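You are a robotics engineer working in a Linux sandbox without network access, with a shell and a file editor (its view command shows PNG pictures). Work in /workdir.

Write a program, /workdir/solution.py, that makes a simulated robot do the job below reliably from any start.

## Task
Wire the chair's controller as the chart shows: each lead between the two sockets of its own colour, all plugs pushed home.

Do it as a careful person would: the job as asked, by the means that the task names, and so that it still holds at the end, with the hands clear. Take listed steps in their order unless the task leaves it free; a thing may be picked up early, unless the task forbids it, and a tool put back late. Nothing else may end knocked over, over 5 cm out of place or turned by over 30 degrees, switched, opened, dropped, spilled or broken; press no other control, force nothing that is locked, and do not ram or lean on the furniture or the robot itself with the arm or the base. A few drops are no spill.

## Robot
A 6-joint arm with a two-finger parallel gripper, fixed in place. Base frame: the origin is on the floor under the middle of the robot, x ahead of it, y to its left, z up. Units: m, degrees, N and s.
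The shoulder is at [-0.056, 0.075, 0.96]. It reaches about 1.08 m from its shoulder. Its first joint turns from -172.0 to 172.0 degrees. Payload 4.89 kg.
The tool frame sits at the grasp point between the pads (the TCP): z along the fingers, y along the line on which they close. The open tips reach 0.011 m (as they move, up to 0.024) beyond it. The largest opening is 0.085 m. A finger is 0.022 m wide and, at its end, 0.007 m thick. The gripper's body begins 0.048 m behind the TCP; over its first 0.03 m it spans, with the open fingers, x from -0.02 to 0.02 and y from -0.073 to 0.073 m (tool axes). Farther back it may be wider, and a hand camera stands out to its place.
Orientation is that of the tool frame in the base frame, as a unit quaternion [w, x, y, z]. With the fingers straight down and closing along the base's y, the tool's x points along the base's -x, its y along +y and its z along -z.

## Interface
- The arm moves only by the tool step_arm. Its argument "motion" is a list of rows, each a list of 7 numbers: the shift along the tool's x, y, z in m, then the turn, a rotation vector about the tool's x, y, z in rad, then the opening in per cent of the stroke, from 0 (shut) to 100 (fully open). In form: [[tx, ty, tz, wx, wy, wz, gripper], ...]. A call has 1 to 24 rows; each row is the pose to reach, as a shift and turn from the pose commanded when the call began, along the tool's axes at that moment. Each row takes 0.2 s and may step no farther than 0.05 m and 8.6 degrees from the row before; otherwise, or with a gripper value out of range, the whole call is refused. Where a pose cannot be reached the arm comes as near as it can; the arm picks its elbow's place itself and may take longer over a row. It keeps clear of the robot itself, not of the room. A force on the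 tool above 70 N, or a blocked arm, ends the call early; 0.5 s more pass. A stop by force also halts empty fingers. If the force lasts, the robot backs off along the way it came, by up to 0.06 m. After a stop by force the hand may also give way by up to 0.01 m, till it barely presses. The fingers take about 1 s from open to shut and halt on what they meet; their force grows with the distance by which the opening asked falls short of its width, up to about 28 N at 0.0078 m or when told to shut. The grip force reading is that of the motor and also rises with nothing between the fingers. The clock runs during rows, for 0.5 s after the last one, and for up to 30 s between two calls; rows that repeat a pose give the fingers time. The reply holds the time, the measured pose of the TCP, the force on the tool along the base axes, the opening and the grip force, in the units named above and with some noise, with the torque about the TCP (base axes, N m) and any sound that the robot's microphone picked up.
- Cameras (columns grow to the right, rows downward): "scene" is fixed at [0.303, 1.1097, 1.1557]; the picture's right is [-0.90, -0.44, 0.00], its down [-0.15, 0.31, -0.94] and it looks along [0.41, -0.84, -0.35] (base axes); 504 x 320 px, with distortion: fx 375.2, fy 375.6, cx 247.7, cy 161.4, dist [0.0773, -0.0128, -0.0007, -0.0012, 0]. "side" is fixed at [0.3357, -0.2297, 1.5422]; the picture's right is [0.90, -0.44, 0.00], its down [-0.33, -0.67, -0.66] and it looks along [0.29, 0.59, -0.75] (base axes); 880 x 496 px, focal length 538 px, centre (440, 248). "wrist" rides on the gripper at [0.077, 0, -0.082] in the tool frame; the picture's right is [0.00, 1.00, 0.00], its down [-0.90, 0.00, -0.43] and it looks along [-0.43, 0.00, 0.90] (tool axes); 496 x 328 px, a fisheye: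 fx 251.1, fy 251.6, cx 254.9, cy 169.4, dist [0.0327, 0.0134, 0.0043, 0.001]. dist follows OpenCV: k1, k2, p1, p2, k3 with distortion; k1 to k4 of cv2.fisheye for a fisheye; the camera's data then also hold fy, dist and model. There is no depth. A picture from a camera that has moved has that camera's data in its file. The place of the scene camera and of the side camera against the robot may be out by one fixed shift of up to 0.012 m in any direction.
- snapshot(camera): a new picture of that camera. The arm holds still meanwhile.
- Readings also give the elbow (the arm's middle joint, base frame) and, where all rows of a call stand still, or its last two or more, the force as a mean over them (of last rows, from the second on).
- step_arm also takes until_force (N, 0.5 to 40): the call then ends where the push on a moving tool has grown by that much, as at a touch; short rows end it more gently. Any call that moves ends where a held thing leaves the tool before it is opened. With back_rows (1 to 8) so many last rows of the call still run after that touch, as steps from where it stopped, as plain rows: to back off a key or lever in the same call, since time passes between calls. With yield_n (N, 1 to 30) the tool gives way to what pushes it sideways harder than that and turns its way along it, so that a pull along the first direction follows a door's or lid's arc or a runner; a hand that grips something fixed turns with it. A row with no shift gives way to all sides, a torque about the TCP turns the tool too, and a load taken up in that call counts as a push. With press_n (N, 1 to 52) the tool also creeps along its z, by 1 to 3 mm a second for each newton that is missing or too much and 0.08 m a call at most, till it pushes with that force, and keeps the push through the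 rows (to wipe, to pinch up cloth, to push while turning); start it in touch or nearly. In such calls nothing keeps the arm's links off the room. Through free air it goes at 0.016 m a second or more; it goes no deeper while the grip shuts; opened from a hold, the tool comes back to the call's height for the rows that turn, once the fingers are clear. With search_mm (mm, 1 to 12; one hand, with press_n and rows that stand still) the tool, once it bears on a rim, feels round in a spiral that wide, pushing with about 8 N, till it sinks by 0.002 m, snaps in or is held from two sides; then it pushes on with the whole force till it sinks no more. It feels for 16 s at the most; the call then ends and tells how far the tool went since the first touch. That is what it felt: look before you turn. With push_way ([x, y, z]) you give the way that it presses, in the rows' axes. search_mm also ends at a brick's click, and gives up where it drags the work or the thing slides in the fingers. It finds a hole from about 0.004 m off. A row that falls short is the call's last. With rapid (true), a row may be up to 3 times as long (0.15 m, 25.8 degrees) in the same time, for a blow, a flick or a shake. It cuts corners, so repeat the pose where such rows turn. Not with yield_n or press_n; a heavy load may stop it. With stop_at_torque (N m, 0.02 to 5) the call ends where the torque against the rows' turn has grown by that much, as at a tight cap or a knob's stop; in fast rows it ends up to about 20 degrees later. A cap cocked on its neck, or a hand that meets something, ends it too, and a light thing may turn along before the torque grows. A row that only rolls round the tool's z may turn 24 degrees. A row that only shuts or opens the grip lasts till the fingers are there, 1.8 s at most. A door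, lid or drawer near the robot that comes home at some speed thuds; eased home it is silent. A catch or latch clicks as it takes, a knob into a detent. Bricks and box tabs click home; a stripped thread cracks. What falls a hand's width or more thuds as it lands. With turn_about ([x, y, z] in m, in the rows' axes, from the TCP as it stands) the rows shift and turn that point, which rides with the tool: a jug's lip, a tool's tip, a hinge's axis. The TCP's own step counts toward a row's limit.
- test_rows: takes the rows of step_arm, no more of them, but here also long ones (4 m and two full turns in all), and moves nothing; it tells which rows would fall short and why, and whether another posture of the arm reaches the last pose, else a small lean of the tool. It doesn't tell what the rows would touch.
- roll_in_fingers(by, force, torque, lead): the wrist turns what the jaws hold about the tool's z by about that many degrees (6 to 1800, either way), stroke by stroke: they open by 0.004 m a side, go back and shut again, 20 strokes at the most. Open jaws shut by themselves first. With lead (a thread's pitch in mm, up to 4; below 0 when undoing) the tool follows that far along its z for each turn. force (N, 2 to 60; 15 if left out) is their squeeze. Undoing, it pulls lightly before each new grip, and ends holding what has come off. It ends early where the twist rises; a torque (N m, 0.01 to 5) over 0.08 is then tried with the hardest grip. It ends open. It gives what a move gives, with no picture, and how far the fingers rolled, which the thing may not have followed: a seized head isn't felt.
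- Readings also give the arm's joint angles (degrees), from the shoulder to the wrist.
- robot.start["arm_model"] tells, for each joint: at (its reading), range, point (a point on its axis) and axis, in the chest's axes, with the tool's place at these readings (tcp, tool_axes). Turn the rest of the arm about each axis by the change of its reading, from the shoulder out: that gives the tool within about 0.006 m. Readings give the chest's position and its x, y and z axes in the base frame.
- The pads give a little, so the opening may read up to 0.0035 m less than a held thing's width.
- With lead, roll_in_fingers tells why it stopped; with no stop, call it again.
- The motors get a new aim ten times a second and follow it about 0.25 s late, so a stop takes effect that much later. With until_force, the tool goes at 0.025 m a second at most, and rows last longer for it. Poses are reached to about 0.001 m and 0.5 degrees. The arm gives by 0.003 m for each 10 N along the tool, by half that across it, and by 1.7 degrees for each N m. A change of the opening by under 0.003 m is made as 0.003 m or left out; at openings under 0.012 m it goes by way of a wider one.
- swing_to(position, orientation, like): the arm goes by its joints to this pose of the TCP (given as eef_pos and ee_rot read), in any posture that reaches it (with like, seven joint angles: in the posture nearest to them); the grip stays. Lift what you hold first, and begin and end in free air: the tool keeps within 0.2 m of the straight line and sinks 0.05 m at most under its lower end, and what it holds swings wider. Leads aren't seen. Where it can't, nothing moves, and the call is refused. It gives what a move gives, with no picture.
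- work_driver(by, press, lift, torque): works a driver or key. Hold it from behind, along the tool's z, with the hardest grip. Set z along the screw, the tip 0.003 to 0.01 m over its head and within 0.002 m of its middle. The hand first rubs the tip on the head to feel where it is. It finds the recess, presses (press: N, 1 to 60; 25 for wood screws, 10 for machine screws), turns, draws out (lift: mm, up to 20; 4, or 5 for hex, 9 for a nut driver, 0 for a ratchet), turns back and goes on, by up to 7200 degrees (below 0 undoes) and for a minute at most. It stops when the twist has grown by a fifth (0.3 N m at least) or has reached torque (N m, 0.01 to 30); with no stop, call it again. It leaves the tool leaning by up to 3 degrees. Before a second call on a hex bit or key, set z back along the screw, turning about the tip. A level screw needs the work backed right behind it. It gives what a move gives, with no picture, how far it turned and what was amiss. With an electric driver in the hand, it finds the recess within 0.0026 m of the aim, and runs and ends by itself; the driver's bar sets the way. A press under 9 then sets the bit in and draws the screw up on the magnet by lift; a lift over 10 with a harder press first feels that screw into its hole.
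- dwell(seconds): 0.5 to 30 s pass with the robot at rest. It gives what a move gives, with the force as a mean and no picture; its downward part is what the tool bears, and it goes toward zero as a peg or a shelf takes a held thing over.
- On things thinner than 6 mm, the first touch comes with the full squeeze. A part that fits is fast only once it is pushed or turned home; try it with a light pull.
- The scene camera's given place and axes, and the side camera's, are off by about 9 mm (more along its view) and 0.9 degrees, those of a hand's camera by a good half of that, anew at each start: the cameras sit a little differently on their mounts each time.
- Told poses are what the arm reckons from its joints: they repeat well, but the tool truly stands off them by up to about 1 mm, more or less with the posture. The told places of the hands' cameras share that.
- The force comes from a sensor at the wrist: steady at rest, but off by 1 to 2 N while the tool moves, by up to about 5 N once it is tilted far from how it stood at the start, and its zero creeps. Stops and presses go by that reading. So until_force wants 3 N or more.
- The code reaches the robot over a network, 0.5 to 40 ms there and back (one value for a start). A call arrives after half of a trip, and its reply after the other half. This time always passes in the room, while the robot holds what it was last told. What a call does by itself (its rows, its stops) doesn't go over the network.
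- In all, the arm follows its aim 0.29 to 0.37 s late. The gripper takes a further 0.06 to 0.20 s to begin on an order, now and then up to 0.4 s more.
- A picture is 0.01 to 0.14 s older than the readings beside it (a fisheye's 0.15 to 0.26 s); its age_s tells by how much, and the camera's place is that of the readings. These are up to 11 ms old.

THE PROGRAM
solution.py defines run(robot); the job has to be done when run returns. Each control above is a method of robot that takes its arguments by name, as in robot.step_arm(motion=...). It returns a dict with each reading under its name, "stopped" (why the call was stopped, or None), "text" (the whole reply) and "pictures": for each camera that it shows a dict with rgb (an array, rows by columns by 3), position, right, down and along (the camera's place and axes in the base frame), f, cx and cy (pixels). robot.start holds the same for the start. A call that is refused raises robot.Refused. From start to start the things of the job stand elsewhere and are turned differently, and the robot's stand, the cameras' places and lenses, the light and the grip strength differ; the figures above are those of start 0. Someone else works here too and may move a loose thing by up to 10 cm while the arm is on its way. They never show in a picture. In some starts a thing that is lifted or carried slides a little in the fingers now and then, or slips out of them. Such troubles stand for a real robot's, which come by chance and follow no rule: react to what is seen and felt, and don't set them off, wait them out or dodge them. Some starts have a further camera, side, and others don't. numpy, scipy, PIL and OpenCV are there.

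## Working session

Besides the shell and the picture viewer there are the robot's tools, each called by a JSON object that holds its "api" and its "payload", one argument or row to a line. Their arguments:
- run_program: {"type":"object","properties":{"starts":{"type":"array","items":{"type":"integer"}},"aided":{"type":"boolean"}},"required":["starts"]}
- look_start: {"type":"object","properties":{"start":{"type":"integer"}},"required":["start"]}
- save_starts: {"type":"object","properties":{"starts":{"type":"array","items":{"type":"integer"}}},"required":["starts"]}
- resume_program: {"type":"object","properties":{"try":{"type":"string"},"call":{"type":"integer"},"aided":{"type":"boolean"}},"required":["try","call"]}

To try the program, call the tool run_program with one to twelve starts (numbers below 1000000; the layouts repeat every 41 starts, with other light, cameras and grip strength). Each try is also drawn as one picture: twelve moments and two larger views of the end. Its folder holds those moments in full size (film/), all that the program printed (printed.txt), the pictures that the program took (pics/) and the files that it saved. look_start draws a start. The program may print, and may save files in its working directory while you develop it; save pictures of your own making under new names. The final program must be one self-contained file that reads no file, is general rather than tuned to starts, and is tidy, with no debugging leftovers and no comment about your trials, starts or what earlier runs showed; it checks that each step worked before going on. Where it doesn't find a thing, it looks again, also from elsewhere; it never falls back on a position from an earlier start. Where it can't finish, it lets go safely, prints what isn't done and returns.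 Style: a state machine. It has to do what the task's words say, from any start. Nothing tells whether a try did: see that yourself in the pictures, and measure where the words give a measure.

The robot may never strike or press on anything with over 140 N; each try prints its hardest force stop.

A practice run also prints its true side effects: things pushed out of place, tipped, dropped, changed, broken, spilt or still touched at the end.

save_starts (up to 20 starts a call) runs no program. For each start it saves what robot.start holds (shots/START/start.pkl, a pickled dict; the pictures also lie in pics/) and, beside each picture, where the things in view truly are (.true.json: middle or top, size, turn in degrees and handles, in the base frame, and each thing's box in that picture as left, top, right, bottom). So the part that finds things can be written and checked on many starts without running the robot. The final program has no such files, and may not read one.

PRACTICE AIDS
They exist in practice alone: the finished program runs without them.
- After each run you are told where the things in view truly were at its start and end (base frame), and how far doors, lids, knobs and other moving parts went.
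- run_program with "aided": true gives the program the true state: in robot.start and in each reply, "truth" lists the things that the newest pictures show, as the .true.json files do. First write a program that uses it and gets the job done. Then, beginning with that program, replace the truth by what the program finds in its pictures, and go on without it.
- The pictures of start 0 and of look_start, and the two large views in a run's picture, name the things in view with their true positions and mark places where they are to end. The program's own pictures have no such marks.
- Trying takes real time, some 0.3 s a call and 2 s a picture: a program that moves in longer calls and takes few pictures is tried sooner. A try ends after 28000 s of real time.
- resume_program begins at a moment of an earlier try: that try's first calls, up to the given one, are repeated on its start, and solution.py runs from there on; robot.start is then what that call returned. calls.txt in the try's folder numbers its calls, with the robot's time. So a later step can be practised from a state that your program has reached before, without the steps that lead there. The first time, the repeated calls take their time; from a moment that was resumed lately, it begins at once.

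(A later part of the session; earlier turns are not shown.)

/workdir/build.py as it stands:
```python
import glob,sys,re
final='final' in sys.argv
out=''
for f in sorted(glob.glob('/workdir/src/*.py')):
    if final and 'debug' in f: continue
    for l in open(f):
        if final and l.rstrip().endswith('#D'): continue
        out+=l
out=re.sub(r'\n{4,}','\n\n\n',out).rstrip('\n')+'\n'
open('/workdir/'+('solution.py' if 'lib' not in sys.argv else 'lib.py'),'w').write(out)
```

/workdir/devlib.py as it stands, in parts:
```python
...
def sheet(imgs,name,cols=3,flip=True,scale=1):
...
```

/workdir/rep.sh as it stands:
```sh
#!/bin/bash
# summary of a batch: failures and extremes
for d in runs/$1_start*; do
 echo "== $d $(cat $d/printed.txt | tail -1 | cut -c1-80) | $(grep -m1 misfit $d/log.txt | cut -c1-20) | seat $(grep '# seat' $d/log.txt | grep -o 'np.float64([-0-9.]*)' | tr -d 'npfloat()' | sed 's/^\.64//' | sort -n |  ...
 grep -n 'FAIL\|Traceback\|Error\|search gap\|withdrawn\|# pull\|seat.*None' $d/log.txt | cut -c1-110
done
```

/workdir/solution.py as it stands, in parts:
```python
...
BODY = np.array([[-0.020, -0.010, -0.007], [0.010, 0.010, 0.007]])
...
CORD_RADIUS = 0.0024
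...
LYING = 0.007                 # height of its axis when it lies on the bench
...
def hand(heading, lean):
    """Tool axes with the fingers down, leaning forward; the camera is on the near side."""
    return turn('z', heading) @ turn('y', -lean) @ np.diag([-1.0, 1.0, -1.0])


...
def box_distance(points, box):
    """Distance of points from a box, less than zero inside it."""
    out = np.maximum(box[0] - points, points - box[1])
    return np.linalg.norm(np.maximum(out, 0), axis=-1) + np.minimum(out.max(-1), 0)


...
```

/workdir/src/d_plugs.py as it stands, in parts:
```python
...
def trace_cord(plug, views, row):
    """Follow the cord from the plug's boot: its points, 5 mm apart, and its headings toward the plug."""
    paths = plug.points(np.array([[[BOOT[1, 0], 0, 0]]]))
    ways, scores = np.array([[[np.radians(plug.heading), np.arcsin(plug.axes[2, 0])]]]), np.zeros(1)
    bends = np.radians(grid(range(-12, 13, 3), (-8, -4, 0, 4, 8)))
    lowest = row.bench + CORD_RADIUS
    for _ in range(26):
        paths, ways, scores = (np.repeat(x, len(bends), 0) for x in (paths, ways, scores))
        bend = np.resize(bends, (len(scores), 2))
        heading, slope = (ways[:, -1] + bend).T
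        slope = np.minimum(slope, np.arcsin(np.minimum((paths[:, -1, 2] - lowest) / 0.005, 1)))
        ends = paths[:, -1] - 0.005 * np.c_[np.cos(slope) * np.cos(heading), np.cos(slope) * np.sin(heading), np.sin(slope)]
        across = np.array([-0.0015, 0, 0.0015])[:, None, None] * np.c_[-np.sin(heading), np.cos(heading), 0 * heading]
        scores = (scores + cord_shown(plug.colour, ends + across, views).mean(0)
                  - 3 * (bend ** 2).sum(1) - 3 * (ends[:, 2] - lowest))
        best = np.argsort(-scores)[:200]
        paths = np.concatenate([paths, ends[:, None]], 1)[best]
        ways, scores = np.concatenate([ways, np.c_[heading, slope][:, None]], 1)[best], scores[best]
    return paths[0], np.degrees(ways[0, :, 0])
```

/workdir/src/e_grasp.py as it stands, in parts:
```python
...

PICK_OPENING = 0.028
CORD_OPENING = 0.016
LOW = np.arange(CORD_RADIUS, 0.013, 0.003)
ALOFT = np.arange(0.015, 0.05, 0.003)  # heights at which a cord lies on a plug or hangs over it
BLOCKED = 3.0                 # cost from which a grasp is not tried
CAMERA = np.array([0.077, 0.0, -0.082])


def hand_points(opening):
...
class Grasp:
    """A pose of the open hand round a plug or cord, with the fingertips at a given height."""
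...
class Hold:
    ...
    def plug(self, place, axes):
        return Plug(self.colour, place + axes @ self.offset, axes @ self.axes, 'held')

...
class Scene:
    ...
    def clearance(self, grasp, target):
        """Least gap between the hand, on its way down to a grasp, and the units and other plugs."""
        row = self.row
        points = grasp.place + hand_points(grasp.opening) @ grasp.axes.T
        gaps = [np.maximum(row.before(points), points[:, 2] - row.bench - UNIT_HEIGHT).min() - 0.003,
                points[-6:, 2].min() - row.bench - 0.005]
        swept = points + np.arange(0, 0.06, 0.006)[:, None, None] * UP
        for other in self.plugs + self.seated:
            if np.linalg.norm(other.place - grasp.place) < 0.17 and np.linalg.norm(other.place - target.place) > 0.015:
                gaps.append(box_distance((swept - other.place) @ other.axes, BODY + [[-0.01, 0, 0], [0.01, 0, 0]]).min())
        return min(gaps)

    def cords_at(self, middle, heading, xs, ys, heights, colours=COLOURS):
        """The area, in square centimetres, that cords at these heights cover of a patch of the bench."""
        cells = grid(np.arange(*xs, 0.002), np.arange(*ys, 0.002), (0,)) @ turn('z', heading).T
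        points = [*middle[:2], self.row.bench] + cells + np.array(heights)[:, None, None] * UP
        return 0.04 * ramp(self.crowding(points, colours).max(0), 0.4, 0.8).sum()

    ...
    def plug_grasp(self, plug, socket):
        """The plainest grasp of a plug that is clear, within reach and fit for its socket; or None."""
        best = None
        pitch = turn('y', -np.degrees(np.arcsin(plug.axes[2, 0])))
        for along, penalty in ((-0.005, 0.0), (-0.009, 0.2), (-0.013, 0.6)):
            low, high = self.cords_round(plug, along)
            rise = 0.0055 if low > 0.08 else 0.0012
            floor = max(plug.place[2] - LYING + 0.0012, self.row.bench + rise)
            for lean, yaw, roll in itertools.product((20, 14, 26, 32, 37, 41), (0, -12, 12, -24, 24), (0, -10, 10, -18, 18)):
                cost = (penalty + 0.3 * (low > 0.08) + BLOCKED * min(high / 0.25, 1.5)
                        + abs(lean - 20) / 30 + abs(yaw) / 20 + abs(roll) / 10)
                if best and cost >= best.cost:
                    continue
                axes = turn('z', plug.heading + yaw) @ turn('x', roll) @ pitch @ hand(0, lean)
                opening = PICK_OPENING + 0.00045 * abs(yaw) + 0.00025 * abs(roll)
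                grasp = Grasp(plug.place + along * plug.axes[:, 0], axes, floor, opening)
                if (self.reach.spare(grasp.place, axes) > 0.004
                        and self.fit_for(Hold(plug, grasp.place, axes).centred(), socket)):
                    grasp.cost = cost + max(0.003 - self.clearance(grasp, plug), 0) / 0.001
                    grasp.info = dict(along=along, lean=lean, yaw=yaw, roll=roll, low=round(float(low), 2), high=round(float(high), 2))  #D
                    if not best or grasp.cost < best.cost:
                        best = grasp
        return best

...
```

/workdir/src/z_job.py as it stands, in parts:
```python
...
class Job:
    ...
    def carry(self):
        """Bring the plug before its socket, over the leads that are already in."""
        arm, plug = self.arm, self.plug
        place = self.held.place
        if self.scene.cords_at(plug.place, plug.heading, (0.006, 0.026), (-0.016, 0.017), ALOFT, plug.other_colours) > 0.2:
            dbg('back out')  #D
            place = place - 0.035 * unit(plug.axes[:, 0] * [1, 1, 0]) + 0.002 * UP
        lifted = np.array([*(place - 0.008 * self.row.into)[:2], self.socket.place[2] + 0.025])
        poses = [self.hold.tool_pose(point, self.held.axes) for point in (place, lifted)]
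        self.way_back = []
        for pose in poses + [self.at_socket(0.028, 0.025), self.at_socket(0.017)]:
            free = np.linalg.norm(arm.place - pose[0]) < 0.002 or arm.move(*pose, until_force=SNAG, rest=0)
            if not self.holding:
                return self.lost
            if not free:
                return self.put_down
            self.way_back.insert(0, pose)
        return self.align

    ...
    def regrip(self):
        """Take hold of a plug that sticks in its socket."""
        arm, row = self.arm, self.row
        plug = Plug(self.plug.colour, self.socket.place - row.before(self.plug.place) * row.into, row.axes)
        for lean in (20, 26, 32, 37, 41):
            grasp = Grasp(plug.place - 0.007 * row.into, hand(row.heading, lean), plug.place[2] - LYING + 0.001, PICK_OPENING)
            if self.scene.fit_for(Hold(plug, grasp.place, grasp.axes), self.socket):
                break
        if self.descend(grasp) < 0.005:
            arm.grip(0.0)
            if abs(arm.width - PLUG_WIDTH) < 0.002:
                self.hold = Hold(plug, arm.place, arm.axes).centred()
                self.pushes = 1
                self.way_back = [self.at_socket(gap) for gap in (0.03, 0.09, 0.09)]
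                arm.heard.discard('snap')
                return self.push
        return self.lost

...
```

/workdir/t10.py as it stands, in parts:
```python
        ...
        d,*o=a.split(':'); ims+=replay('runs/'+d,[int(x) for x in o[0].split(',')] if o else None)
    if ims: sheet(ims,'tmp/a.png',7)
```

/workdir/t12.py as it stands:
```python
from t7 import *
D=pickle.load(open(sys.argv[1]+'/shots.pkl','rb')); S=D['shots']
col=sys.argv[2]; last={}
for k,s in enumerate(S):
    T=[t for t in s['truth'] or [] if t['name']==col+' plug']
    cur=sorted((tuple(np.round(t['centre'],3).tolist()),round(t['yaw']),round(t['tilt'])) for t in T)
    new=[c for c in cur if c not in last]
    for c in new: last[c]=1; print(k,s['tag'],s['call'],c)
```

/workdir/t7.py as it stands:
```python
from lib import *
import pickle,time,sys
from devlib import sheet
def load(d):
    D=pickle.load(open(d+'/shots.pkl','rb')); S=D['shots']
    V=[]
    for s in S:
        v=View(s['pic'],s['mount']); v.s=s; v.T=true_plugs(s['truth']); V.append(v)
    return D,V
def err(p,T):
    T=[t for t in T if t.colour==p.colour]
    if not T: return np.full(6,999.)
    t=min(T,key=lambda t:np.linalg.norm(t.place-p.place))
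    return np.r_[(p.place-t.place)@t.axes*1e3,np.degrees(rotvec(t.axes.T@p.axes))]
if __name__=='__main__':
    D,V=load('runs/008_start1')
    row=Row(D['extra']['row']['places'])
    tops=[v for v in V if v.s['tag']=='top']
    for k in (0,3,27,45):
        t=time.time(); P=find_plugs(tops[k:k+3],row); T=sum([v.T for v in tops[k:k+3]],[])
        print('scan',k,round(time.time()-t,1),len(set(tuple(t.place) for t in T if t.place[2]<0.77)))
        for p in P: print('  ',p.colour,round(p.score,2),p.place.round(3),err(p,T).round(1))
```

```bash
cd /workdir && python3 - <<'EOF'
def sub(f,a,b):
    s=open(f).read(); assert s.count(a)==1,(f,a,s.count(a))
    open(f,'w').write(s.replace(a,b))
d='src/d_plugs.py'; e='src/e_grasp.py'; z='src/z_job.py'
sub(d,'''        ends = paths[:, -1] - 0.005 * np.c_[np.cos(slope) * np.cos(heading), np.cos(slope) * np.sin(heading), np.sin(slope)]
''','''        ahead = np.c_[np.cos(slope) * np.cos(heading), np.cos(slope) * np.sin(heading), np.sin(slope)]
        ends = paths[:, -1] - 0.005 * ahead
''')
sub(e,'''        for other in self.plugs + self.seated:
            if np.linalg.norm(other.place - grasp.place) < 0.17 and np.linalg.norm(other.place - target.place) > 0.015:
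                gaps.append(box_distance((swept - other.place) @ other.axes, BODY + [[-0.01, 0, 0], [0.01, 0, 0]]).min())
''','''        whole = BODY + [[-0.01, 0, 0], [0.01, 0, 0]]
        for other in self.plugs + self.seated:
            if np.linalg.norm(other.place - grasp.place) < 0.17 and np.linalg.norm(other.place - target.place) > 0.015:
                gaps.append(box_distance((swept - other.place) @ other.axes, whole).min())
''')
sub(e,'''            for lean, yaw, roll in itertools.product((20, 14, 26, 32, 37, 41), (0, -12, 12, -24, 24), (0, -10, 10, -18, 18)):
''','''            for lean, yaw, roll in itertools.product(LEANS, (0, -12, 12, -24, 24), (0, -10, 10, -18, 18)):
''')
sub(e,'''PICK_OPENING = 0.028
CORD_OPENING = 0.016
LOW = np.arange(CORD_RADIUS, 0.013, 0.003)
ALOFT = np.arange(0.015, 0.05, 0.003)  # heights at which a cord lies on a plug or hangs over it
BLOCKED = 3.0                 # cost from which a grasp is not tried
CAMERA = np.array([0.077, 0.0, -0.082])
''','''PICK_OPENING = 0.028
CORD_OPENING = 0.016
LEANS = (20, 14, 26, 32, 37, 41)            # of the fingers toward the plug's nose; the first is preferred
LOW = np.arange(CORD_RADIUS, 0.013, 0.003)  # heights at which a cord lies on the bench
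ALOFT = np.arange(0.015, 0.05, 0.003)       # and at which it lies on a plug or hangs over it
BLOCKED = 3.0                               # cost from which a grasp is not tried
CAMERA = np.array([0.077, 0.0, -0.082])     # in the tool's axes
''')
sub(z,'''        if self.scene.cords_at(plug.place, plug.heading, (0.006, 0.026), (-0.016, 0.017), ALOFT, plug.other_colours) > 0.2:
''','''        over_nose = self.scene.cords_at(plug.place, plug.heading, (0.006, 0.026), (-0.016, 0.017), ALOFT,
                                        plug.other_colours)
        if over_nose > 0.2:             # draw it out from under that cord first
''')
sub(z,'''        for lean in (20, 26, 32, 37, 41):
            grasp = Grasp(plug.place - 0.007 * row.into, hand(row.heading, lean), plug.place[2] - LYING + 0.001, PICK_OPENING)
''','''        underside = plug.place[2] - LYING
        for lean in LEANS:
            grasp = Grasp(plug.place - 0.007 * row.into, hand(row.heading, lean), underside + 0.001, PICK_OPENING)
''')
EOF
python3 build.py final; awk 'length>120{print FNR": "$0}' solution.py; python3 build.py; python3 build.py lib; python3 -c "import solution"
```

```text
(no output)
```

{"api": "run_program", "payload": {
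  "starts": [18,19,41,42,43,44,45,46],
  "aided": true
}}

```text
start 18: the program ran to its end; ended at 1027 s after 733 calls; force stops 0; side effects: none; picture: runs/014_start18/film.png
truly, at the start (base frame, m): red lead middle [0.595, 0.319, 0.743]; red plug middle [0.709, 0.247, 0.747], turned -98.0 degrees; red plug middle [0.723, 0.35, 0.747], turned -98.0 degrees; blue lead middle [0.637, 0.592, 0.743]; blue plug middle [0.738, 0.507, 0.747], turned -107.0 degrees; blue plug middle [0.769, 0.606, 0.747], turned -107.0 degrees; yellow lead middle [0.582, 0.229, 0.745]; yellow plug middle [0.687, 0.304, 0.747], turned -83.0 degrees; yellow plug middle [0.717, 0.196, 0.747], turned -80.0 degrees; green lead middle [0.569, 0.092, 0.746]; green plug middle [0.618, 0.225, 0.747], turned -38.0 degrees; green plug middle [0.673, 0.146, 0.748], turned -32.0 degrees; white lead middle [0.573, 0.049, 0.743]; white plug middle [0.705, 0.068, 0.747], turned -104.0 degrees; white plug middle [0.677, -0.031, 0.747], turned -105.0 degrees
truly, at the end (base frame, m): red lead middle [0.68, 0.387, 0.761]; red plug middle [0.8, 0.335, 0.782], turned -90.0 degrees; red plug middle [0.8, 0.446, 0.782], turned -90.0 degrees; blue lead middle [0.704, 0.439, 0.77]; blue plug middle [0.8, 0.292, 0.782], turned -90.0 degrees; blue plug middle [0.8, 0.586, 0.782], turned -90.0 degrees; yellow lead middle [0.725, 0.086, 0.777]; yellow plug middle [0.8, 0.208, 0.782], turned -90.0 degrees; yellow plug middle [0.8, 0.085, 0.782], turned -90.0 degrees; green lead middle [0.657, 0.006, 0.785]; green plug middle [0.699, 0.106, 0.758], turned -140.0 degrees; green plug middle [0.8, -0.008, 0.782], turned -90.0 degrees; white lead middle [0.702, 0.026, 0.759];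 white plug middle [0.8, 0.166, 0.782], turned -89.0 degrees; white plug middle [0.8, -0.1, 0.782], turned -90.0 degrees
Not done: no plug is surely home in these sockets: green

start 19: the program ran to its end; ended at 644 s after 422 calls; force stops 0; side effects: none; picture: runs/014_start19/film.png
truly, at the start (base frame, m): red lead middle [0.679, 0.468, 0.743]; red plug middle [0.805, 0.426, 0.747], turned -85.0 degrees; red plug middle [0.797, 0.529, 0.747], turned -85.0 degrees; blue lead middle [0.526, 0.506, 0.74]; blue plug middle [0.656, 0.478, 0.747], turned -80.0 degrees; blue plug middle [0.636, 0.58, 0.747], turned -80.0 degrees; yellow lead middle [0.632, 0.298, 0.743]; yellow plug middle [0.755, 0.347, 0.747], turned -92.0 degrees; yellow plug middle [0.752, 0.243, 0.747], turned -92.0 degrees; green lead middle [0.691, 0.137, 0.743]; green plug middle [0.814, 0.187, 0.747], turned -91.0 degrees; green plug middle [0.812, 0.083, 0.747], turned -91.0 degrees; white lead middle [0.591, 0.021, 0.744]; white plug middle [0.691, 0.108, 0.747], turned -71.0 degrees; white plug middle [0.723, 0.012, 0.747], turned -71.0 degrees
truly, at the end (base frame, m): red lead middle [0.73, 0.436, 0.76]; red plug middle [0.85, 0.385, 0.782], turned -90.0 degrees; red plug middle [0.85, 0.496, 0.781], turned -90.0 degrees; blue lead middle [0.754, 0.489, 0.77]; blue plug middle [0.85, 0.343, 0.782], turned -90.0 degrees; blue plug middle [0.85, 0.636, 0.782], turned -90.0 degrees; yellow lead middle [0.731, 0.199, 0.76]; yellow plug middle [0.85, 0.258, 0.782], turned -90.0 degrees; yellow plug middle [0.85, 0.135, 0.782], turned -90.0 degrees; green lead middle [0.742, 0.168, 0.762]; green plug middle [0.848, 0.298, 0.782], turned -80.0 degrees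; green plug middle [0.849, 0.044, 0.782], turned -97.0 degrees; white lead middle [0.747, 0.082, 0.766]; white plug middle [0.85, 0.216, 0.782], turned -90.0 degrees; white plug middle [0.85, -0.05, 0.782], turned -90.0 degrees
All leads are wired.
5 644

start 41: the program ran to its end; ended at 663 s after 421 calls; force stops 0; side effects: none; picture: runs/014_start41/film.png
truly, at the start (base frame, m): red lead middle [0.615, 0.517, 0.743]; red plug middle [0.73, 0.45, 0.747], turned -97.0 degrees; red plug middle [0.743, 0.553, 0.747], turned -97.0 degrees; blue lead middle [0.519, 0.631, 0.743]; blue plug middle [0.646, 0.595, 0.747], turned -83.0 degrees; blue plug middle [0.633, 0.698, 0.747], turned -83.0 degrees; yellow lead middle [0.648, 0.329, 0.743]; yellow plug middle [0.771, 0.377, 0.747], turned -92.0 degrees; yellow plug middle [0.768, 0.273, 0.747], turned -92.0 degrees; green lead middle [0.587, 0.201, 0.743]; green plug middle [0.706, 0.258, 0.747], turned -88.0 degrees; green plug middle [0.711, 0.154, 0.747], turned -88.0 degrees; white lead middle [0.548, 0.052, 0.743]; white plug middle [0.681, 0.059, 0.747], turned -110.0 degrees; white plug middle [0.645, -0.039, 0.747], turned -110.0 degrees
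truly, at the end (base frame, m): red lead middle [0.68, 0.488, 0.761]; red plug middle [0.8, 0.434, 0.782], turned -90.0 degrees; red plug middle [0.8, 0.545, 0.782], turned -90.0 degrees; blue lead middle [0.704, 0.539, 0.77]; blue plug middle [0.8, 0.392, 0.782], turned -90.0 degrees; blue plug middle [0.8, 0.685, 0.782], turned -90.0 degrees; yellow lead middle [0.681, 0.246, 0.761]; yellow plug middle [0.8, 0.308, 0.782], turned -90.0 degrees; yellow plug middle [0.8, 0.185, 0.782], turned -90.0 degrees; green lead middle [0.695, 0.222, 0.766]; green plug middle [0.8, 0.35, 0.782], turned -90.0 degrees; green plug middle [0.8, 0.092, 0.782], turned -90.0 degrees; white lead middle [0.696, 0.134, 0.769]; white plug middle [0.8, 0.266, 0.782], turned -90.0 degrees; white plug middle [0.8, 0.0, 0.782], turned -90.0 degrees; limit switch middle [1.006, 0.852, 0.753], turned -90.0 degrees
All leads are wired.
3 663

start 42: the program ran to its end; ended at 554 s after 365 calls; force stops 0; side effects: none; picture: runs/014_start42/film.png
truly, at the start (base frame, m): red lead middle [0.615, 0.571, 0.743]; red plug middle [0.716, 0.486, 0.747], turned -106.0 degrees; red plug middle [0.747, 0.586, 0.747], turned -108.0 degrees; blue lead middle [0.562, 0.644, 0.745]; blue plug middle [0.69, 0.632, 0.747], turned -69.0 degrees; blue plug middle [0.664, 0.735, 0.747], turned -70.0 degrees; yellow lead middle [0.574, 0.357, 0.743]; yellow plug middle [0.68, 0.437, 0.747], turned -76.0 degrees; yellow plug middle [0.705, 0.337, 0.747], turned -76.0 degrees; green lead middle [0.559, 0.194, 0.743]; green plug middle [0.672, 0.263, 0.747], turned -82.0 degrees; green plug middle [0.687, 0.16, 0.747], turned -82.0 degrees; white lead middle [0.547, 0.007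, 0.743]; white plug middle [0.672, 0.051, 0.747], turned -94.0 degrees; white plug middle [0.665, -0.053, 0.747], turned -94.0 degrees
truly, at the end (base frame, m): red lead middle [0.68, 0.488, 0.761]; red plug middle [0.8, 0.435, 0.782], turned -90.0 degrees; red plug middle [0.8, 0.546, 0.782], turned -90.0 degrees; blue lead middle [0.704, 0.539, 0.771]; blue plug middle [0.8, 0.393, 0.782], turned -90.0 degrees; blue plug middle [0.8, 0.686, 0.782], turned -90.0 degrees; yellow lead middle [0.681, 0.247, 0.761]; yellow plug middle [0.8, 0.309, 0.782], turned -90.0 degrees; yellow plug middle [0.8, 0.185, 0.782], turned -90.0 degrees; green lead middle [0.696, 0.223, 0.765]; green plug middle [0.8, 0.35, 0.782], turned -90.0 degrees; green plug middle [0.8, 0.093, 0.782], turned -90.0 degrees; white lead middle [0.697, 0.135, 0.769]; white plug middle [0.8, 0.266, 0.782], turned -90.0 degrees; white plug middle [0.8, 0.0, 0.782], turned -90.0 degrees; limit switch middle [1.006, 0.852, 0.753], turned -90.0 degrees
All leads are wired.
1 554

start 43: the program ran to its end; ended at 530 s after 356 calls; force stops 0; side effects: none; picture: runs/014_start43/film.png
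truly, at the start (base frame, m): red lead middle [0.503, 0.479, 0.743]; red plug middle [0.635, 0.465, 0.747], turned -73.0 degrees; red plug middle [0.604, 0.565, 0.747], turned -73.0 degrees; blue lead middle [0.489, 0.658, 0.743]; blue plug middle [0.615, 0.616, 0.747], turned -85.0 degrees; blue plug middle [0.606, 0.72, 0.747], turned -85.0 degrees; yellow lead middle [0.562, 0.32, 0.745]; yellow plug middle [0.669, 0.381, 0.747], turned -92.0 degrees; yellow plug middle [0.697, 0.278, 0.747], turned -88.0 degrees; green lead middle [0.57, 0.311, 0.743]; green plug middle [0.704, 0.322, 0.747], turned -110.0 degrees; green plug middle [0.666, 0.224, 0.747], turned -103.0 degrees; white lead middle [0.603, -0.038, 0.743]; white plug middle [0.725, 0.015, 0.747], turned -90.0 degrees; white plug middle [0.725, -0.089, 0.747], turned -90.0 degrees
truly, at the end (base frame, m): red lead middle [0.63, 0.488, 0.762]; red plug middle [0.75, 0.435, 0.782], turned -90.0 degrees; red plug middle [0.75, 0.546, 0.782], turned -90.0 degrees; blue lead middle [0.654, 0.539, 0.771]; blue plug middle [0.75, 0.393, 0.782], turned -90.0 degrees; blue plug middle [0.75, 0.686, 0.782], turned -90.0 degrees; yellow lead middle [0.631, 0.245, 0.761]; yellow plug middle [0.75, 0.308, 0.782], turned -90.0 degrees; yellow plug middle [0.75, 0.185, 0.782], turned -90.0 degrees; green lead middle [0.647, 0.222, 0.761]; green plug middle [0.75, 0.35, 0.782], turned -90.0 degrees; green plug middle [0.75, 0.092, 0.782], turned -90.0 degrees; white lead middle [0.647, 0.134, 0.767]; white plug middle [0.75, 0.266, 0.782], turned -90.0 degrees; white plug middle [0.75, 0.0, 0.782], turned -90.0 degrees
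All leads are wired.
1 530

start 44: the program ran to its end; ended at 545 s after 367 calls; force stops 0; side effects: none; picture: runs/014_start44/film.png
truly, at the start (base frame, m): red lead middle [0.572, 0.284, 0.743]; red plug middle [0.679, 0.206, 0.747], turned -103.0 degrees; red plug middle [0.702, 0.307, 0.747], turned -103.0 degrees; blue lead middle [0.567, 0.571, 0.743]; blue plug middle [0.658, 0.475, 0.747], turned -113.0 degrees; blue plug middle [0.7, 0.57, 0.747], turned -113.0 degrees; yellow lead middle [0.685, 0.279, 0.744]; yellow plug middle [0.798, 0.338, 0.747], turned -82.0 degrees; yellow plug middle [0.813, 0.235, 0.747], turned -82.0 degrees; green lead middle [0.646, 0.149, 0.743]; green plug middle [0.783, 0.142, 0.747], turned -121.0 degrees; green plug middle [0.729, 0.053, 0.747], turned -121.0 degrees; white lead middle [0.667, -0.165, 0.743]; white plug middle [0.79, -0.114, 0.747], turned -90.0 degrees; white plug middle [0.789, -0.218, 0.747], turned -90.0 degrees
truly, at the end (base frame, m): red lead middle [0.73, 0.343, 0.761]; red plug middle [0.85, 0.285, 0.782], turned -90.0 degrees; red plug middle [0.85, 0.396, 0.782], turned -90.0 degrees; blue lead middle [0.754, 0.389, 0.771]; blue plug middle [0.85, 0.242, 0.782], turned -90.0 degrees; blue plug middle [0.85, 0.536, 0.782], turned -90.0 degrees; yellow lead middle [0.732, 0.104, 0.762]; yellow plug middle [0.85, 0.159, 0.782], turned -90.0 degrees; yellow plug middle [0.85, 0.035, 0.782], turned -90.0 degrees; green lead middle [0.747, 0.067, 0.761]; green plug middle [0.85, 0.201, 0.782], turned -90.0 degrees; green plug middle [0.85, -0.058, 0.782], turned -90.0 degrees; white lead middle [0.747, -0.015, 0.766]; white plug middle [0.85, 0.116,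 0.782], turned -90.0 degrees; white plug middle [0.85, -0.15, 0.782], turned -90.0 degrees; limit switch middle [1.143, 0.659, 0.753], turned -92.0 degrees
All leads are wired.
0 546

start 45: the program ran to its end; ended at 571 s after 378 calls; force stops 0; side effects: none; picture: runs/014_start45/film.png
truly, at the start (base frame, m): red lead middle [0.466, 0.285, 0.743]; red plug middle [0.594, 0.251, 0.747], turned -82.0 degrees; red plug middle [0.579, 0.354, 0.747], turned -82.0 degrees; blue lead middle [0.544, 0.495, 0.743]; blue plug middle [0.663, 0.437, 0.747], turned -93.0 degrees; blue plug middle [0.668, 0.541, 0.747], turned -93.0 degrees; yellow lead middle [0.469, 0.245, 0.744]; yellow plug middle [0.584, 0.311, 0.747], turned -83.0 degrees; yellow plug middle [0.597, 0.208, 0.747], turned -83.0 degrees; green lead middle [0.533, 0.104, 0.743]; green plug middle [0.65, 0.167, 0.747], turned -85.0 degrees; green plug middle [0.659, 0.063, 0.747], turned -85.0 degrees; white lead middle [0.401, 0.091, 0.743]; white plug middle [0.534, 0.095, 0.747], turned -111.0 degrees; white plug middle [0.495, -0.002, 0.747], turned -112.0 degrees
truly, at the end (base frame, m): red lead middle [0.58, 0.392, 0.762]; red plug middle [0.7, 0.334, 0.782], turned -90.0 degrees; red plug middle [0.7, 0.445, 0.782], turned -90.0 degrees; blue lead middle [0.606, 0.439, 0.764]; blue plug middle [0.7, 0.292, 0.782], turned -90.0 degrees; blue plug middle [0.7, 0.585, 0.782], turned -90.0 degrees; yellow lead middle [0.581, 0.151, 0.762]; yellow plug middle [0.7, 0.208, 0.782], turned -90.0 degrees; yellow plug middle [0.7, 0.085, 0.782], turned -90.0 degrees; green lead middle [0.597, 0.121, 0.761]; green plug middle [0.7, 0.25, 0.782], turned -90.0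 degrees; green plug middle [0.7, -0.008, 0.782], turned -90.0 degrees; white lead middle [0.598, 0.034, 0.764]; white plug middle [0.7, 0.166, 0.782], turned -90.0 degrees; white plug middle [0.7, -0.1, 0.782], turned -90.0 degrees; limit switch middle [0.993, 0.708, 0.753], turned -92.0 degrees
All leads are wired.
2 571

start 46: the program ran to its end; ended at 562 s after 375 calls; force stops 0; side effects: none; picture: runs/014_start46/film.png
truly, at the start (base frame, m): red lead middle [0.622, 0.448, 0.743]; red plug middle [0.754, 0.439, 0.747], turned -71.0 degrees; red plug middle [0.72, 0.537, 0.747], turned -71.0 degrees; blue lead middle [0.539, 0.584, 0.743]; blue plug middle [0.672, 0.589, 0.747], turned -65.0 degrees; blue plug middle [0.628, 0.683, 0.747], turned -65.0 degrees; yellow lead middle [0.593, 0.32, 0.743]; yellow plug middle [0.729, 0.334, 0.747], turned -107.0 degrees; yellow plug middle [0.688, 0.235, 0.747], turned -101.0 degrees; green lead middle [0.519, 0.236, 0.744]; green plug middle [0.648, 0.286, 0.747], turned -91.0 degrees; green plug middle [0.633, 0.175, 0.747], turned -94.0 degrees; white lead middle [0.653, -0.095, 0.743]; white plug middle [0.774, -0.039, 0.747], turned -88.0 degrees; white plug middle [0.777, -0.143, 0.747], turned -88.0 degrees
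truly, at the end (base frame, m): red lead middle [0.68, 0.438, 0.761]; red plug middle [0.8, 0.384, 0.782], turned -90.0 degrees; red plug middle [0.8, 0.495, 0.782], turned -90.0 degrees; blue lead middle [0.704, 0.488, 0.771]; blue plug middle [0.8, 0.342, 0.782], turned -90.0 degrees; blue plug middle [0.8, 0.635, 0.782], turned -90.0 degrees; yellow lead middle [0.681, 0.202, 0.76]; yellow plug middle [0.8, 0.258, 0.782], turned -90.0 degrees; yellow plug middle [0.8, 0.135, 0.782], turned -90.0 degrees; green lead middle [0.695, 0.172, 0.768]; green plug middle [0.8, 0.3, 0.782], turned -90.0 degrees; green plug middle [0.8, 0.042, 0.782], turned -90.0 degrees; white lead middle [0.697, 0.083, 0.766]; white plug middle [0.8, 0.216, 0.782], turned -89.0 degrees; white plug middle [0.8, -0.05, 0.782], turned -90.0 degrees; wiring chart middle [1.069, 0.4, 0.873], turned -83.0 degrees
All leads are wired.
2 562
```

```bash
cd /workdir && ./rep.sh 014 | cut -c1-130
```

```text
== runs/014_start18 Not done: no plug is surely home in these sockets: green |   # misfit 0.1112 [  | seat -0.4 0.6 
530:  # FAIL hover green
550:  # FAIL hover green
571:  # FAIL pull_out green
591:  # FAIL hover green
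611:  # FAIL hover green
632:  # FAIL pull_out green
652:  # FAIL hover green
672:  # FAIL hover green
693:  # FAIL pull_out green
713:  # FAIL hover green
733:  # FAIL hover green
754:  # pull 8.2295 {'k': 24, 'lean': 10, 'back': 0, 'cords': 1.45, 'between': 0.012}
764:  # FAIL pull_out green
784:  # FAIL hover green
804:  # FAIL hover green
825:  # FAIL pull_out green
845:  # FAIL hover green
865:  # FAIL hover green
886:  # FAIL pull_out green
906:  # FAIL hover green
926:  # FAIL hover green
947:  # FAIL pull_out green
967:  # FAIL hover green
987:  # FAIL hover green
1008:  # FAIL pull_out green
1028:  # FAIL hover green
1048:  # FAIL hover green
1069:  # FAIL pull_out green
1089:  # FAIL hover green
1109:  # FAIL hover green
1130:  # FAIL pull_out green
1150:  # FAIL hover green
1170:  # FAIL hover green
1191:  # FAIL pull_out green
1211:  # FAIL hover green
1231:  # FAIL hover green
1252:  # FAIL pull_out green
1272:  # FAIL hover green
== runs/014_start19 5 644 |   # misfit 0.1973 [  | seat -2.7 2.1 
83:  # FAIL inspect yellow
376:  # FAIL inspect red
568:  # pull 0.2777 {'k': 3, 'lean': 10, 'back': 0, 'cords': 0.0, 'between': 0.0}
581:  # FAIL pull_out white
603:  # pull 0.2216 {'k': 6, 'lean': 10, 'back': 0, 'cords': 0.0, 'between': 0.0}
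616:  # FAIL pull_out white
638:  # pull 0.2749 {'k': 10, 'lean': 10, 'back': 0, 'cords': 0.0, 'between': 0.0}
651:  # FAIL pull_out white
710:  # seat green None
725:  # seat green None
== runs/014_start41 3 663 |   # misfit 0.0804 [  | seat -0.6 0.6 
132:  # withdrawn 16.5421
254:  # withdrawn 16.8019
264:  # search gap 5.1604 set()
579:  # FAIL put_down blue
622:  # FAIL put_down blue
644:  # pull 0.399 {'k': 10, 'lean': 10, 'back': 0, 'cords': 0.0, 'between': 0.0}
657:  # FAIL pull_out blue
== runs/014_start42 1 554 |   # misfit 0.1127 [- | seat -0.6 1.2 
297:  # withdrawn 17.8096
514:  # withdrawn 16.7266
569:  # FAIL put_down blue
== runs/014_start43 1 530 |   # misfit 0.1127 [  | seat -0.9 0.5 
75:  # withdrawn 17.0813
506:  # FAIL lost white
== runs/014_start44 0 546 |   # misfit 0.1555 [- | seat -0.7 0.8 
== runs/014_start45 2 571 |   # misfit 0.1266 [- | seat -0.6 0.6 
330:  # pull 0.2721 {'k': 2, 'lean': 10, 'back': 0, 'cords': 0.0, 'between': 0.0}
343:  # FAIL pull_out white
472:  # pull 0.6212 {'k': 5, 'lean': 10, 'back': 0, 'cords': 0.0, 'between': 0.005}
485:  # FAIL pull_out yellow
== runs/014_start46 2 562 |   # misfit 0.1472 [- | seat -0.6 0.5 
482:  # pull 0.0175 {'k': 2, 'lean': 10, 'back': 0, 'cords': 0.0, 'between': 0.0}
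495:  # FAIL pull_out green
569:  # pull 0.2558 {'k': 2, 'lean': 10, 'back': 0, 'cords': 0.0, 'between': 0.001}
582:  # FAIL pull_out green
```

View /workdir/runs/014_start18/film.png

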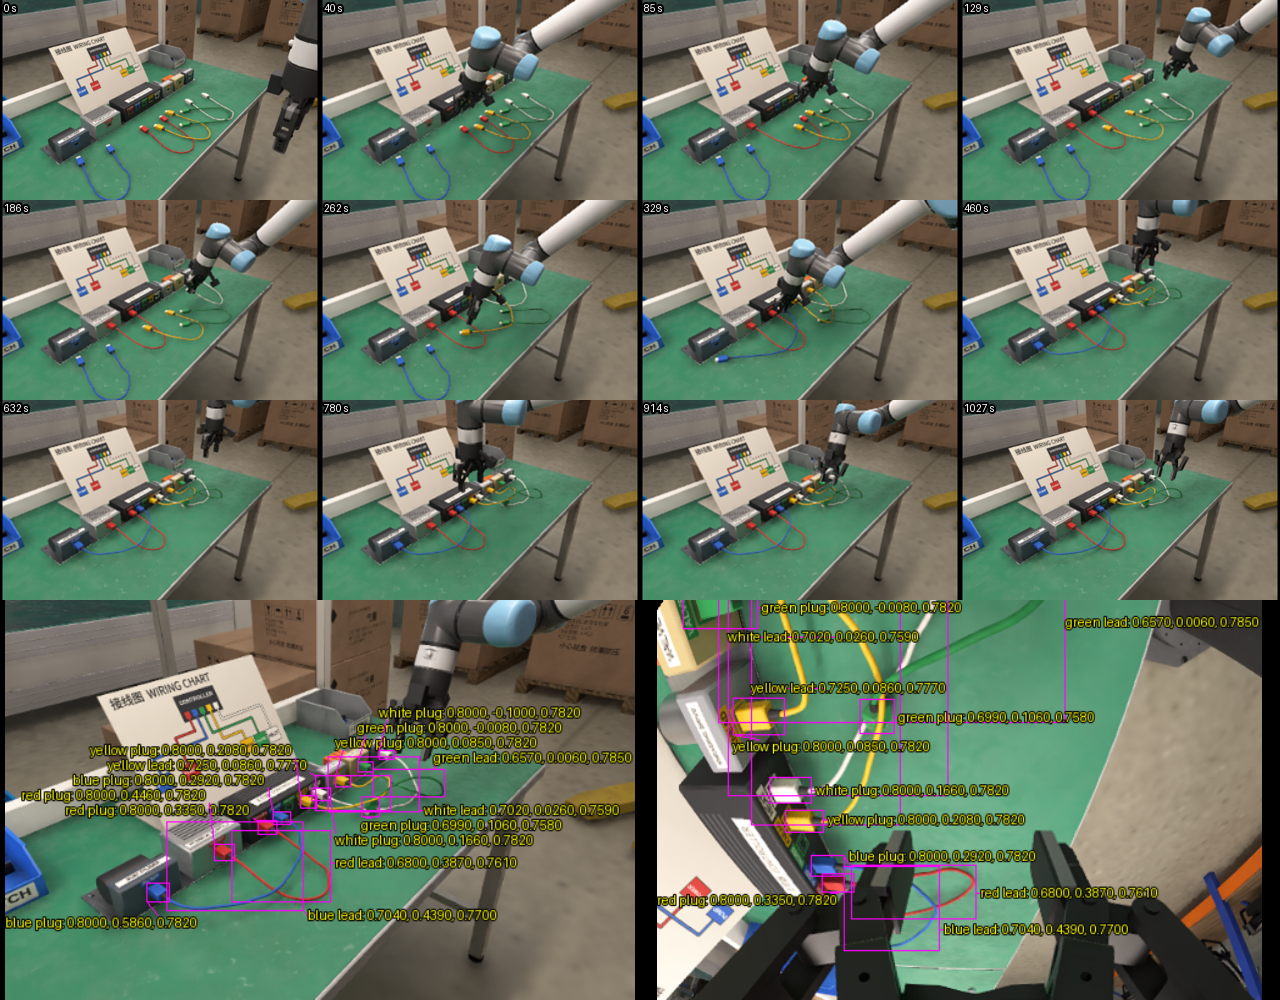

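```bash
cd /workdir && python3 t12.py runs/014_start18 green | tail -22 | cut -c1-150; sed -n '455,572p' runs/014_start18/log.txt | grep -v '^    mv' | cut -c1-190
```

```text
0 survey 2 ((0.618, 0.225, 0.747), -38, 88)
0 survey 2 ((0.673, 0.146, 0.748), -32, 87)
24 held 70 ((0.618, 0.225, 0.747), -39, 88)
31 grip 95 ((0.673, 0.146, 0.748), -33, 87)
32 held 99 ((0.673, 0.146, 0.747), -32, 88)
33 seat 107 ((0.674, 0.146, 0.747), -32, 88)
40 held 128 ((0.673, 0.146, 0.747), -38, 90)
48 held 157 ((0.618, 0.224, 0.747), -38, 89)
49 seat 165 ((0.624, 0.218, 0.747), -42, 90)
55 grip 182 ((0.625, 0.218, 0.747), -43, 90)
56 held 186 ((0.634, 0.219, 0.747), -48, 89)
57 seat 194 ((0.641, 0.206, 0.747), -52, 89)
79 grip 269 ((0.672, 0.147, 0.747), -38, 90)
80 held 273 ((0.695, 0.106, 0.757), -127, 53)
80 held 273 ((0.781, -0.007, 0.783), -90, 91)
81 seat 281 ((0.699, 0.106, 0.758), -140, 53)
81 seat 281 ((0.8, -0.008, 0.782), -90, 90)
142 cord 430 ((0.699, 0.106, 0.757), -141, 53)
STATE inspect 378.2
    look 73 seat call 252
  # seat blue (0.79, np.float64(0.4), 'err [-0.3  1.2 -0.2][-0.   0.2 -0.1]')
STATE scan 380.
    look 74 top call 255
    look 75 top call 257
    look 76 top call 259
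    look 77 top call 261
  # found 2 of 2 []
STATE choose 388.9
  # option green [0.673  0.1472 0.7468] 52 2.38 {'along': -0.005, 'lean': 20, 'yaw': 0, 'roll': 0, 'low': 0.0, 'high': 0.2} err [ 0.9  0.8 -0.2][-0.1  0.6 -0.4]
  # option green [0.6422 0.208  0.7467] 39 3. {'along': -0.005, 'lean': 20, 'yaw': 0, 'roll': 0, 'low': 1.36, 'high': 1.4} err [ 2.2  0.9 -0.2][-0.1 -1.   1.2]
  # chosen green [0.673  0.1472 0.7468] 52 to [ 0.8095 -0.0064  0.7822]
STATE approach 388.9
    look 78 hover call 264
  # hover (0.93, '[0.6725 0.1478 0.7469]', 'err [ 1.1  1.6 -0.1][0.1 1.5 0.4]')
  # grasp (np.float64(0.62), {'along': -0.005, 'lean': 20, 'yaw': 0, 'roll': 0, 'low': 0.0, 'high': 0.05})
STATE take 393.
  # short [ 0.2908  0.2747 -0.0519]
    look 79 grip call 269
STATE carry 400.6
STATE align 413.1
    look 80 held call 273
  # in hand 0.989 [-0.1441  1.3628 -0.072 ] [-0.0717 -1.1241  0.0769] err [ 0.8  1.8 -0.3][-0.1 -0.2  0.2]
STATE insert 414.6
  # probe gap 3.1878 set()
STATE push 416.1
  # push gap -1.76 {'snap'} [-26.9  -0.2   4.4]
STATE release 417.5
STATE inspect 422.4
    look 81 seat call 281
  # seat green (0.93, np.float64(-0.4), 'err [0.1 1.9 0.2][-0.  -0.2 -0.2]')
STATE scan 423.6
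    look 82 top call 284
    look 83 top call 286
    look 84 top call 288
    look 85 top call 290
  # found 1 of 1 [('green', 0.46)]
STATE choose 432.5
  # option green [0.7031 0.1047 0.7468] 93 0. {'along': -0.005, 'lean': 20, 'yaw': 0, 'roll': 0, 'low': 0.34, 'high': 4.94} err [ 9.6  2.3 -6.7][-45.8 -14.5 137. ]
  # chosen green [0.7031 0.1047 0.7468] 93 to [0.8098 0.2516 0.7823]
STATE approach 432.5
    look 86 hover call 293
  # hover None
  # FAIL hover green
STATE scan 437.5
    look 87 top call 296
    look 88 top call 298
    look 89 top call 300
    look 90 top call 302
  # found 1 of 1 [('green', 0.42)]
STATE choose 448.2
  # option green [0.7029 0.105  0.7468] 93 0.7 {'along': -0.005, 'lean': 20, 'yaw': 0, 'roll': 0, 'low': 0.25, 'high': 4.99} err [ 9.3  2.4 -7. ][-45.6 -14.5 136.8]
  # chosen green [0.7029 0.105  0.7468] 93 to [0.8098 0.2516 0.7823]
STATE approach 448.2
    look 91 hover call 305
  # hover None
  # FAIL hover green
STATE scan 453.4
    look 92 top call 308
    look 93 top call 310
    look 94 top call 312
    look 95 top call 314
  # found 1 of 1 [('green', 0.44)]
STATE choose 464.1
  # option green [0.7033 0.1058 0.7468] 93 1.4 {'along': -0.005, 'lean': 20, 'yaw': 0, 'roll': 0, 'low': 0.25, 'high': 4.67} err [ 9.   3.1 -7.2][-45.7 -14.7 137. ]
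  # chosen green [0.7033 0.1058 0.7468] 93 to [0.8098 0.2516 0.7823]
STATE approach 464.1
    look 96 hover call 317
  # hover None
STATE pull_out 469.1
  # FAIL pull_out green
STATE scan 469.1
```

```bash
cd /workdir && cat devlib.py t12.py t10.py; cat > t20.py <<'EOF'
# t20.py DIR look look ... : sheet of whole pictures
from t7 import *
D=pickle.load(open(sys.argv[1]+'/shots.pkl','rb')); S=D['shots']
ims=[]
for k in sys.argv[2:]:
    im=np.array(S[int(k)]['pic']['rgb']).copy(); cv2.putText(im,'%s %s'%(k,S[int(k)]['tag']),(3,14),0,0.5,(255,255,0),1); ims.append(im)
sheet(ims,'tmp/a.png',3,scale=1)
EOF
```

```text
import numpy as np, cv2, pickle
from scipy.spatial.transform import Rotation as Rot
class Cam:
    def __init__(s,p,fix=np.zeros(6)):
        s.p=p; s.rgb=p['rgb']; s.k=np.array(p['dist'],float); s.f=np.array([p['f'],p['fy']]); s.c=np.array([p['cx'],p['cy']])
        R=np.array([p['right'],p['down'],p['along']],float).T
        u,_,vt=np.linalg.svd(R); s.R0=u@vt; s.t0=np.array(p['position'],float); s.set(fix)
    def set(s,fix):
        s.t=s.t0+s.R0@fix[:3]; s.R=s.R0@Rot.from_rotvec(fix[3:]).as_matrix(); return s
    def project(s,X):
        q=(np.asarray(X)-s.t)@s.R; r=np.hypot(q[...,0],q[...,1])+1e-12; th=np.arctan2(r,q[...,2]); t2=th*th
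        d=th*(1+t2*(s.k[0]+t2*(s.k[1]+t2*(s.k[2]+t2*s.k[3]))))
        return q[...,:2]*(d/r)[...,None]*s.f+s.c
    def rays(s,uv):
        m=(np.asarray(uv,float)-s.c)/s.f; d=np.hypot(m[...,0],m[...,1])+1e-12; th=d.copy()
        for _ in range(8):
            t2=th*th; th=d/(1+t2*(s.k[0]+t2*(s.k[1]+t2*(s.k[2]+t2*s.k[3]))))
        q=np.concatenate([m*(np.sin(th)/d)[...,None],np.cos(th)[...,None]],-1)
        return q@s.R.T
    def warp(s,X,img=None):
        uv=s.project(X).astype(np.float32)
        return cv2.remap(s.rgb if img is None else img,uv[...,0],uv[...,1],cv2.INTER_CUBIC)
import json, glob
from PIL import Image
def load_pics(d):
    out=[]
    for f in sorted(glob.glob(d+'/pics/*_wrist.png'))[1:]:
        j=json.load(open(f[:-4]+'.json')); j['rgb']=np.array(Image.open(f).convert('RGB')); out.append(j)
    return out
def sheet(imgs,name,cols=3,flip=True,scale=1):
    imgs=[np.clip(i,0,255).astype(np.uint8) for i in imgs]
    if flip: imgs=[i[::-1,::-1] for i in imgs]
    H=max(i.shape[0] for i in imgs); W=max(i.shape[1] for i in imgs)
    rows=(len(imgs)+cols-1)//cols
    S=np.zeros((rows*(H+2),cols*(W+2),3),np.uint8)
    for k,i in enumerate(imgs):
        if i.ndim==2: i=np.stack([i]*3,-1)
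        r,c=divmod(k,cols); S[r*(H+2):r*(H+2)+i.shape[0],c*(W+2):c*(W+2)+i.shape[1]]=i
    if scale!=1: S=cv2.resize(S,None,fx=scale,fy=scale,interpolation=cv2.INTER_CUBIC if scale>1 else cv2.INTER_AREA)
    Image.fromarray(S).save(name)
from t7 import *
D=pickle.load(open(sys.argv[1]+'/shots.pkl','rb')); S=D['shots']
col=sys.argv[2]; last={}
for k,s in enumerate(S):
    T=[t for t in s['truth'] or [] if t['name']==col+' plug']
    cur=sorted((tuple(np.round(t['centre'],3).tolist()),round(t['yaw']),round(t['tilt'])) for t in T)
    new=[c for c in cur if c not in last]
    for c in new: last[c]=1; print(k,s['tag'],s['call'],c)
from t7 import *
def replay(d,only=None,show=6):
    D,V=load(d)
    row=Row(D['extra']['row']['places']); row.sockets=[Socket(c,p) for c,p in D['extra']['row']['sockets']]
    reach=Reach(pickle.load(open('shots/1/start.pkl','rb')))
    ims=[]; out=[]
    for k,v in enumerate(V):
        if v.s['tag']!='hover' or (only and k not in only): continue
        j=k
        while V[j-1].s['tag']=='top': j-=1
        T=sum([w.T for w in V[j:k]],[])
        for s in row.sockets: s.filled=any(np.linalg.norm(t.place-s.place)<0.015 for t in T)
        t0=time.time(); sc=Scene(row,reach,V[j:k])
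        tip=v.s['place']+TIP_REACH*v.s['axes'][:,2]-0.06*UP
        p=min(sc.plugs,key=lambda t:np.linalg.norm(t.place-tip)); so=[s for s in row.sockets if s.colour==p.colour and not s.filled][-1]
        l0,h0=sc.cords_round(p,-0.005)
        f=locate_loose(p,v,sc.views,row)
        if f is None: continue
        sc.plugs[sc.plugs.index(p)]=f; sc.add(v)
        l,h=sc.cords_round(f,-0.005)
        out.append('%d %s %.2f/%.2f %.2f/%.2f'%(k,p.colour[0],l0,h0,l,h))
        if (h>0.1 or l>0.08 or only):
            c=sc.cord_grasp(f,0); t1=time.time(); sc.way_out(f,c); print(k,LOG[-1],round(time.time()-t1,1))
            im=v.image.astype(np.uint8).copy(); P=trace_cord(f,sc.views,row)[0]
            for x in v.project(P): cv2.circle(im,tuple(x.round().astype(int).tolist()),1,(255,0,255),-1)
            if only: print(k,np.round((P[::2,2]-row.bench)*1e3),c and (round(c.cost,1),c.info))
            cv2.circle(im,tuple(v.project(P[c.info["k"]]).round().astype(int).tolist()),7,(0,255,255),1)
            im=cv2.getRectSubPix(im,(200,200),tuple(map(float,v.project(f.place)+[0,-40])))[::-1,::-1].copy()
            cv2.putText(im,out[-1],(2,12),0,0.42,(0,0,0),1); ims.append(im[::-1,::-1])
    print(d,' | '.join(out))
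    return ims
if __name__=='__main__':
    ims=[]
    for a in sys.argv[1:]:
        d,*o=a.split(':'); ims+=replay('runs/'+d,[int(x) for x in o[0].split(',')] if o else None)
    if ims: sheet(ims,'tmp/a.png',7)
```

```bash
cd /workdir && python3 t20.py runs/014_start18 75 76 78 83 84 86
```

```text
(no output)
```

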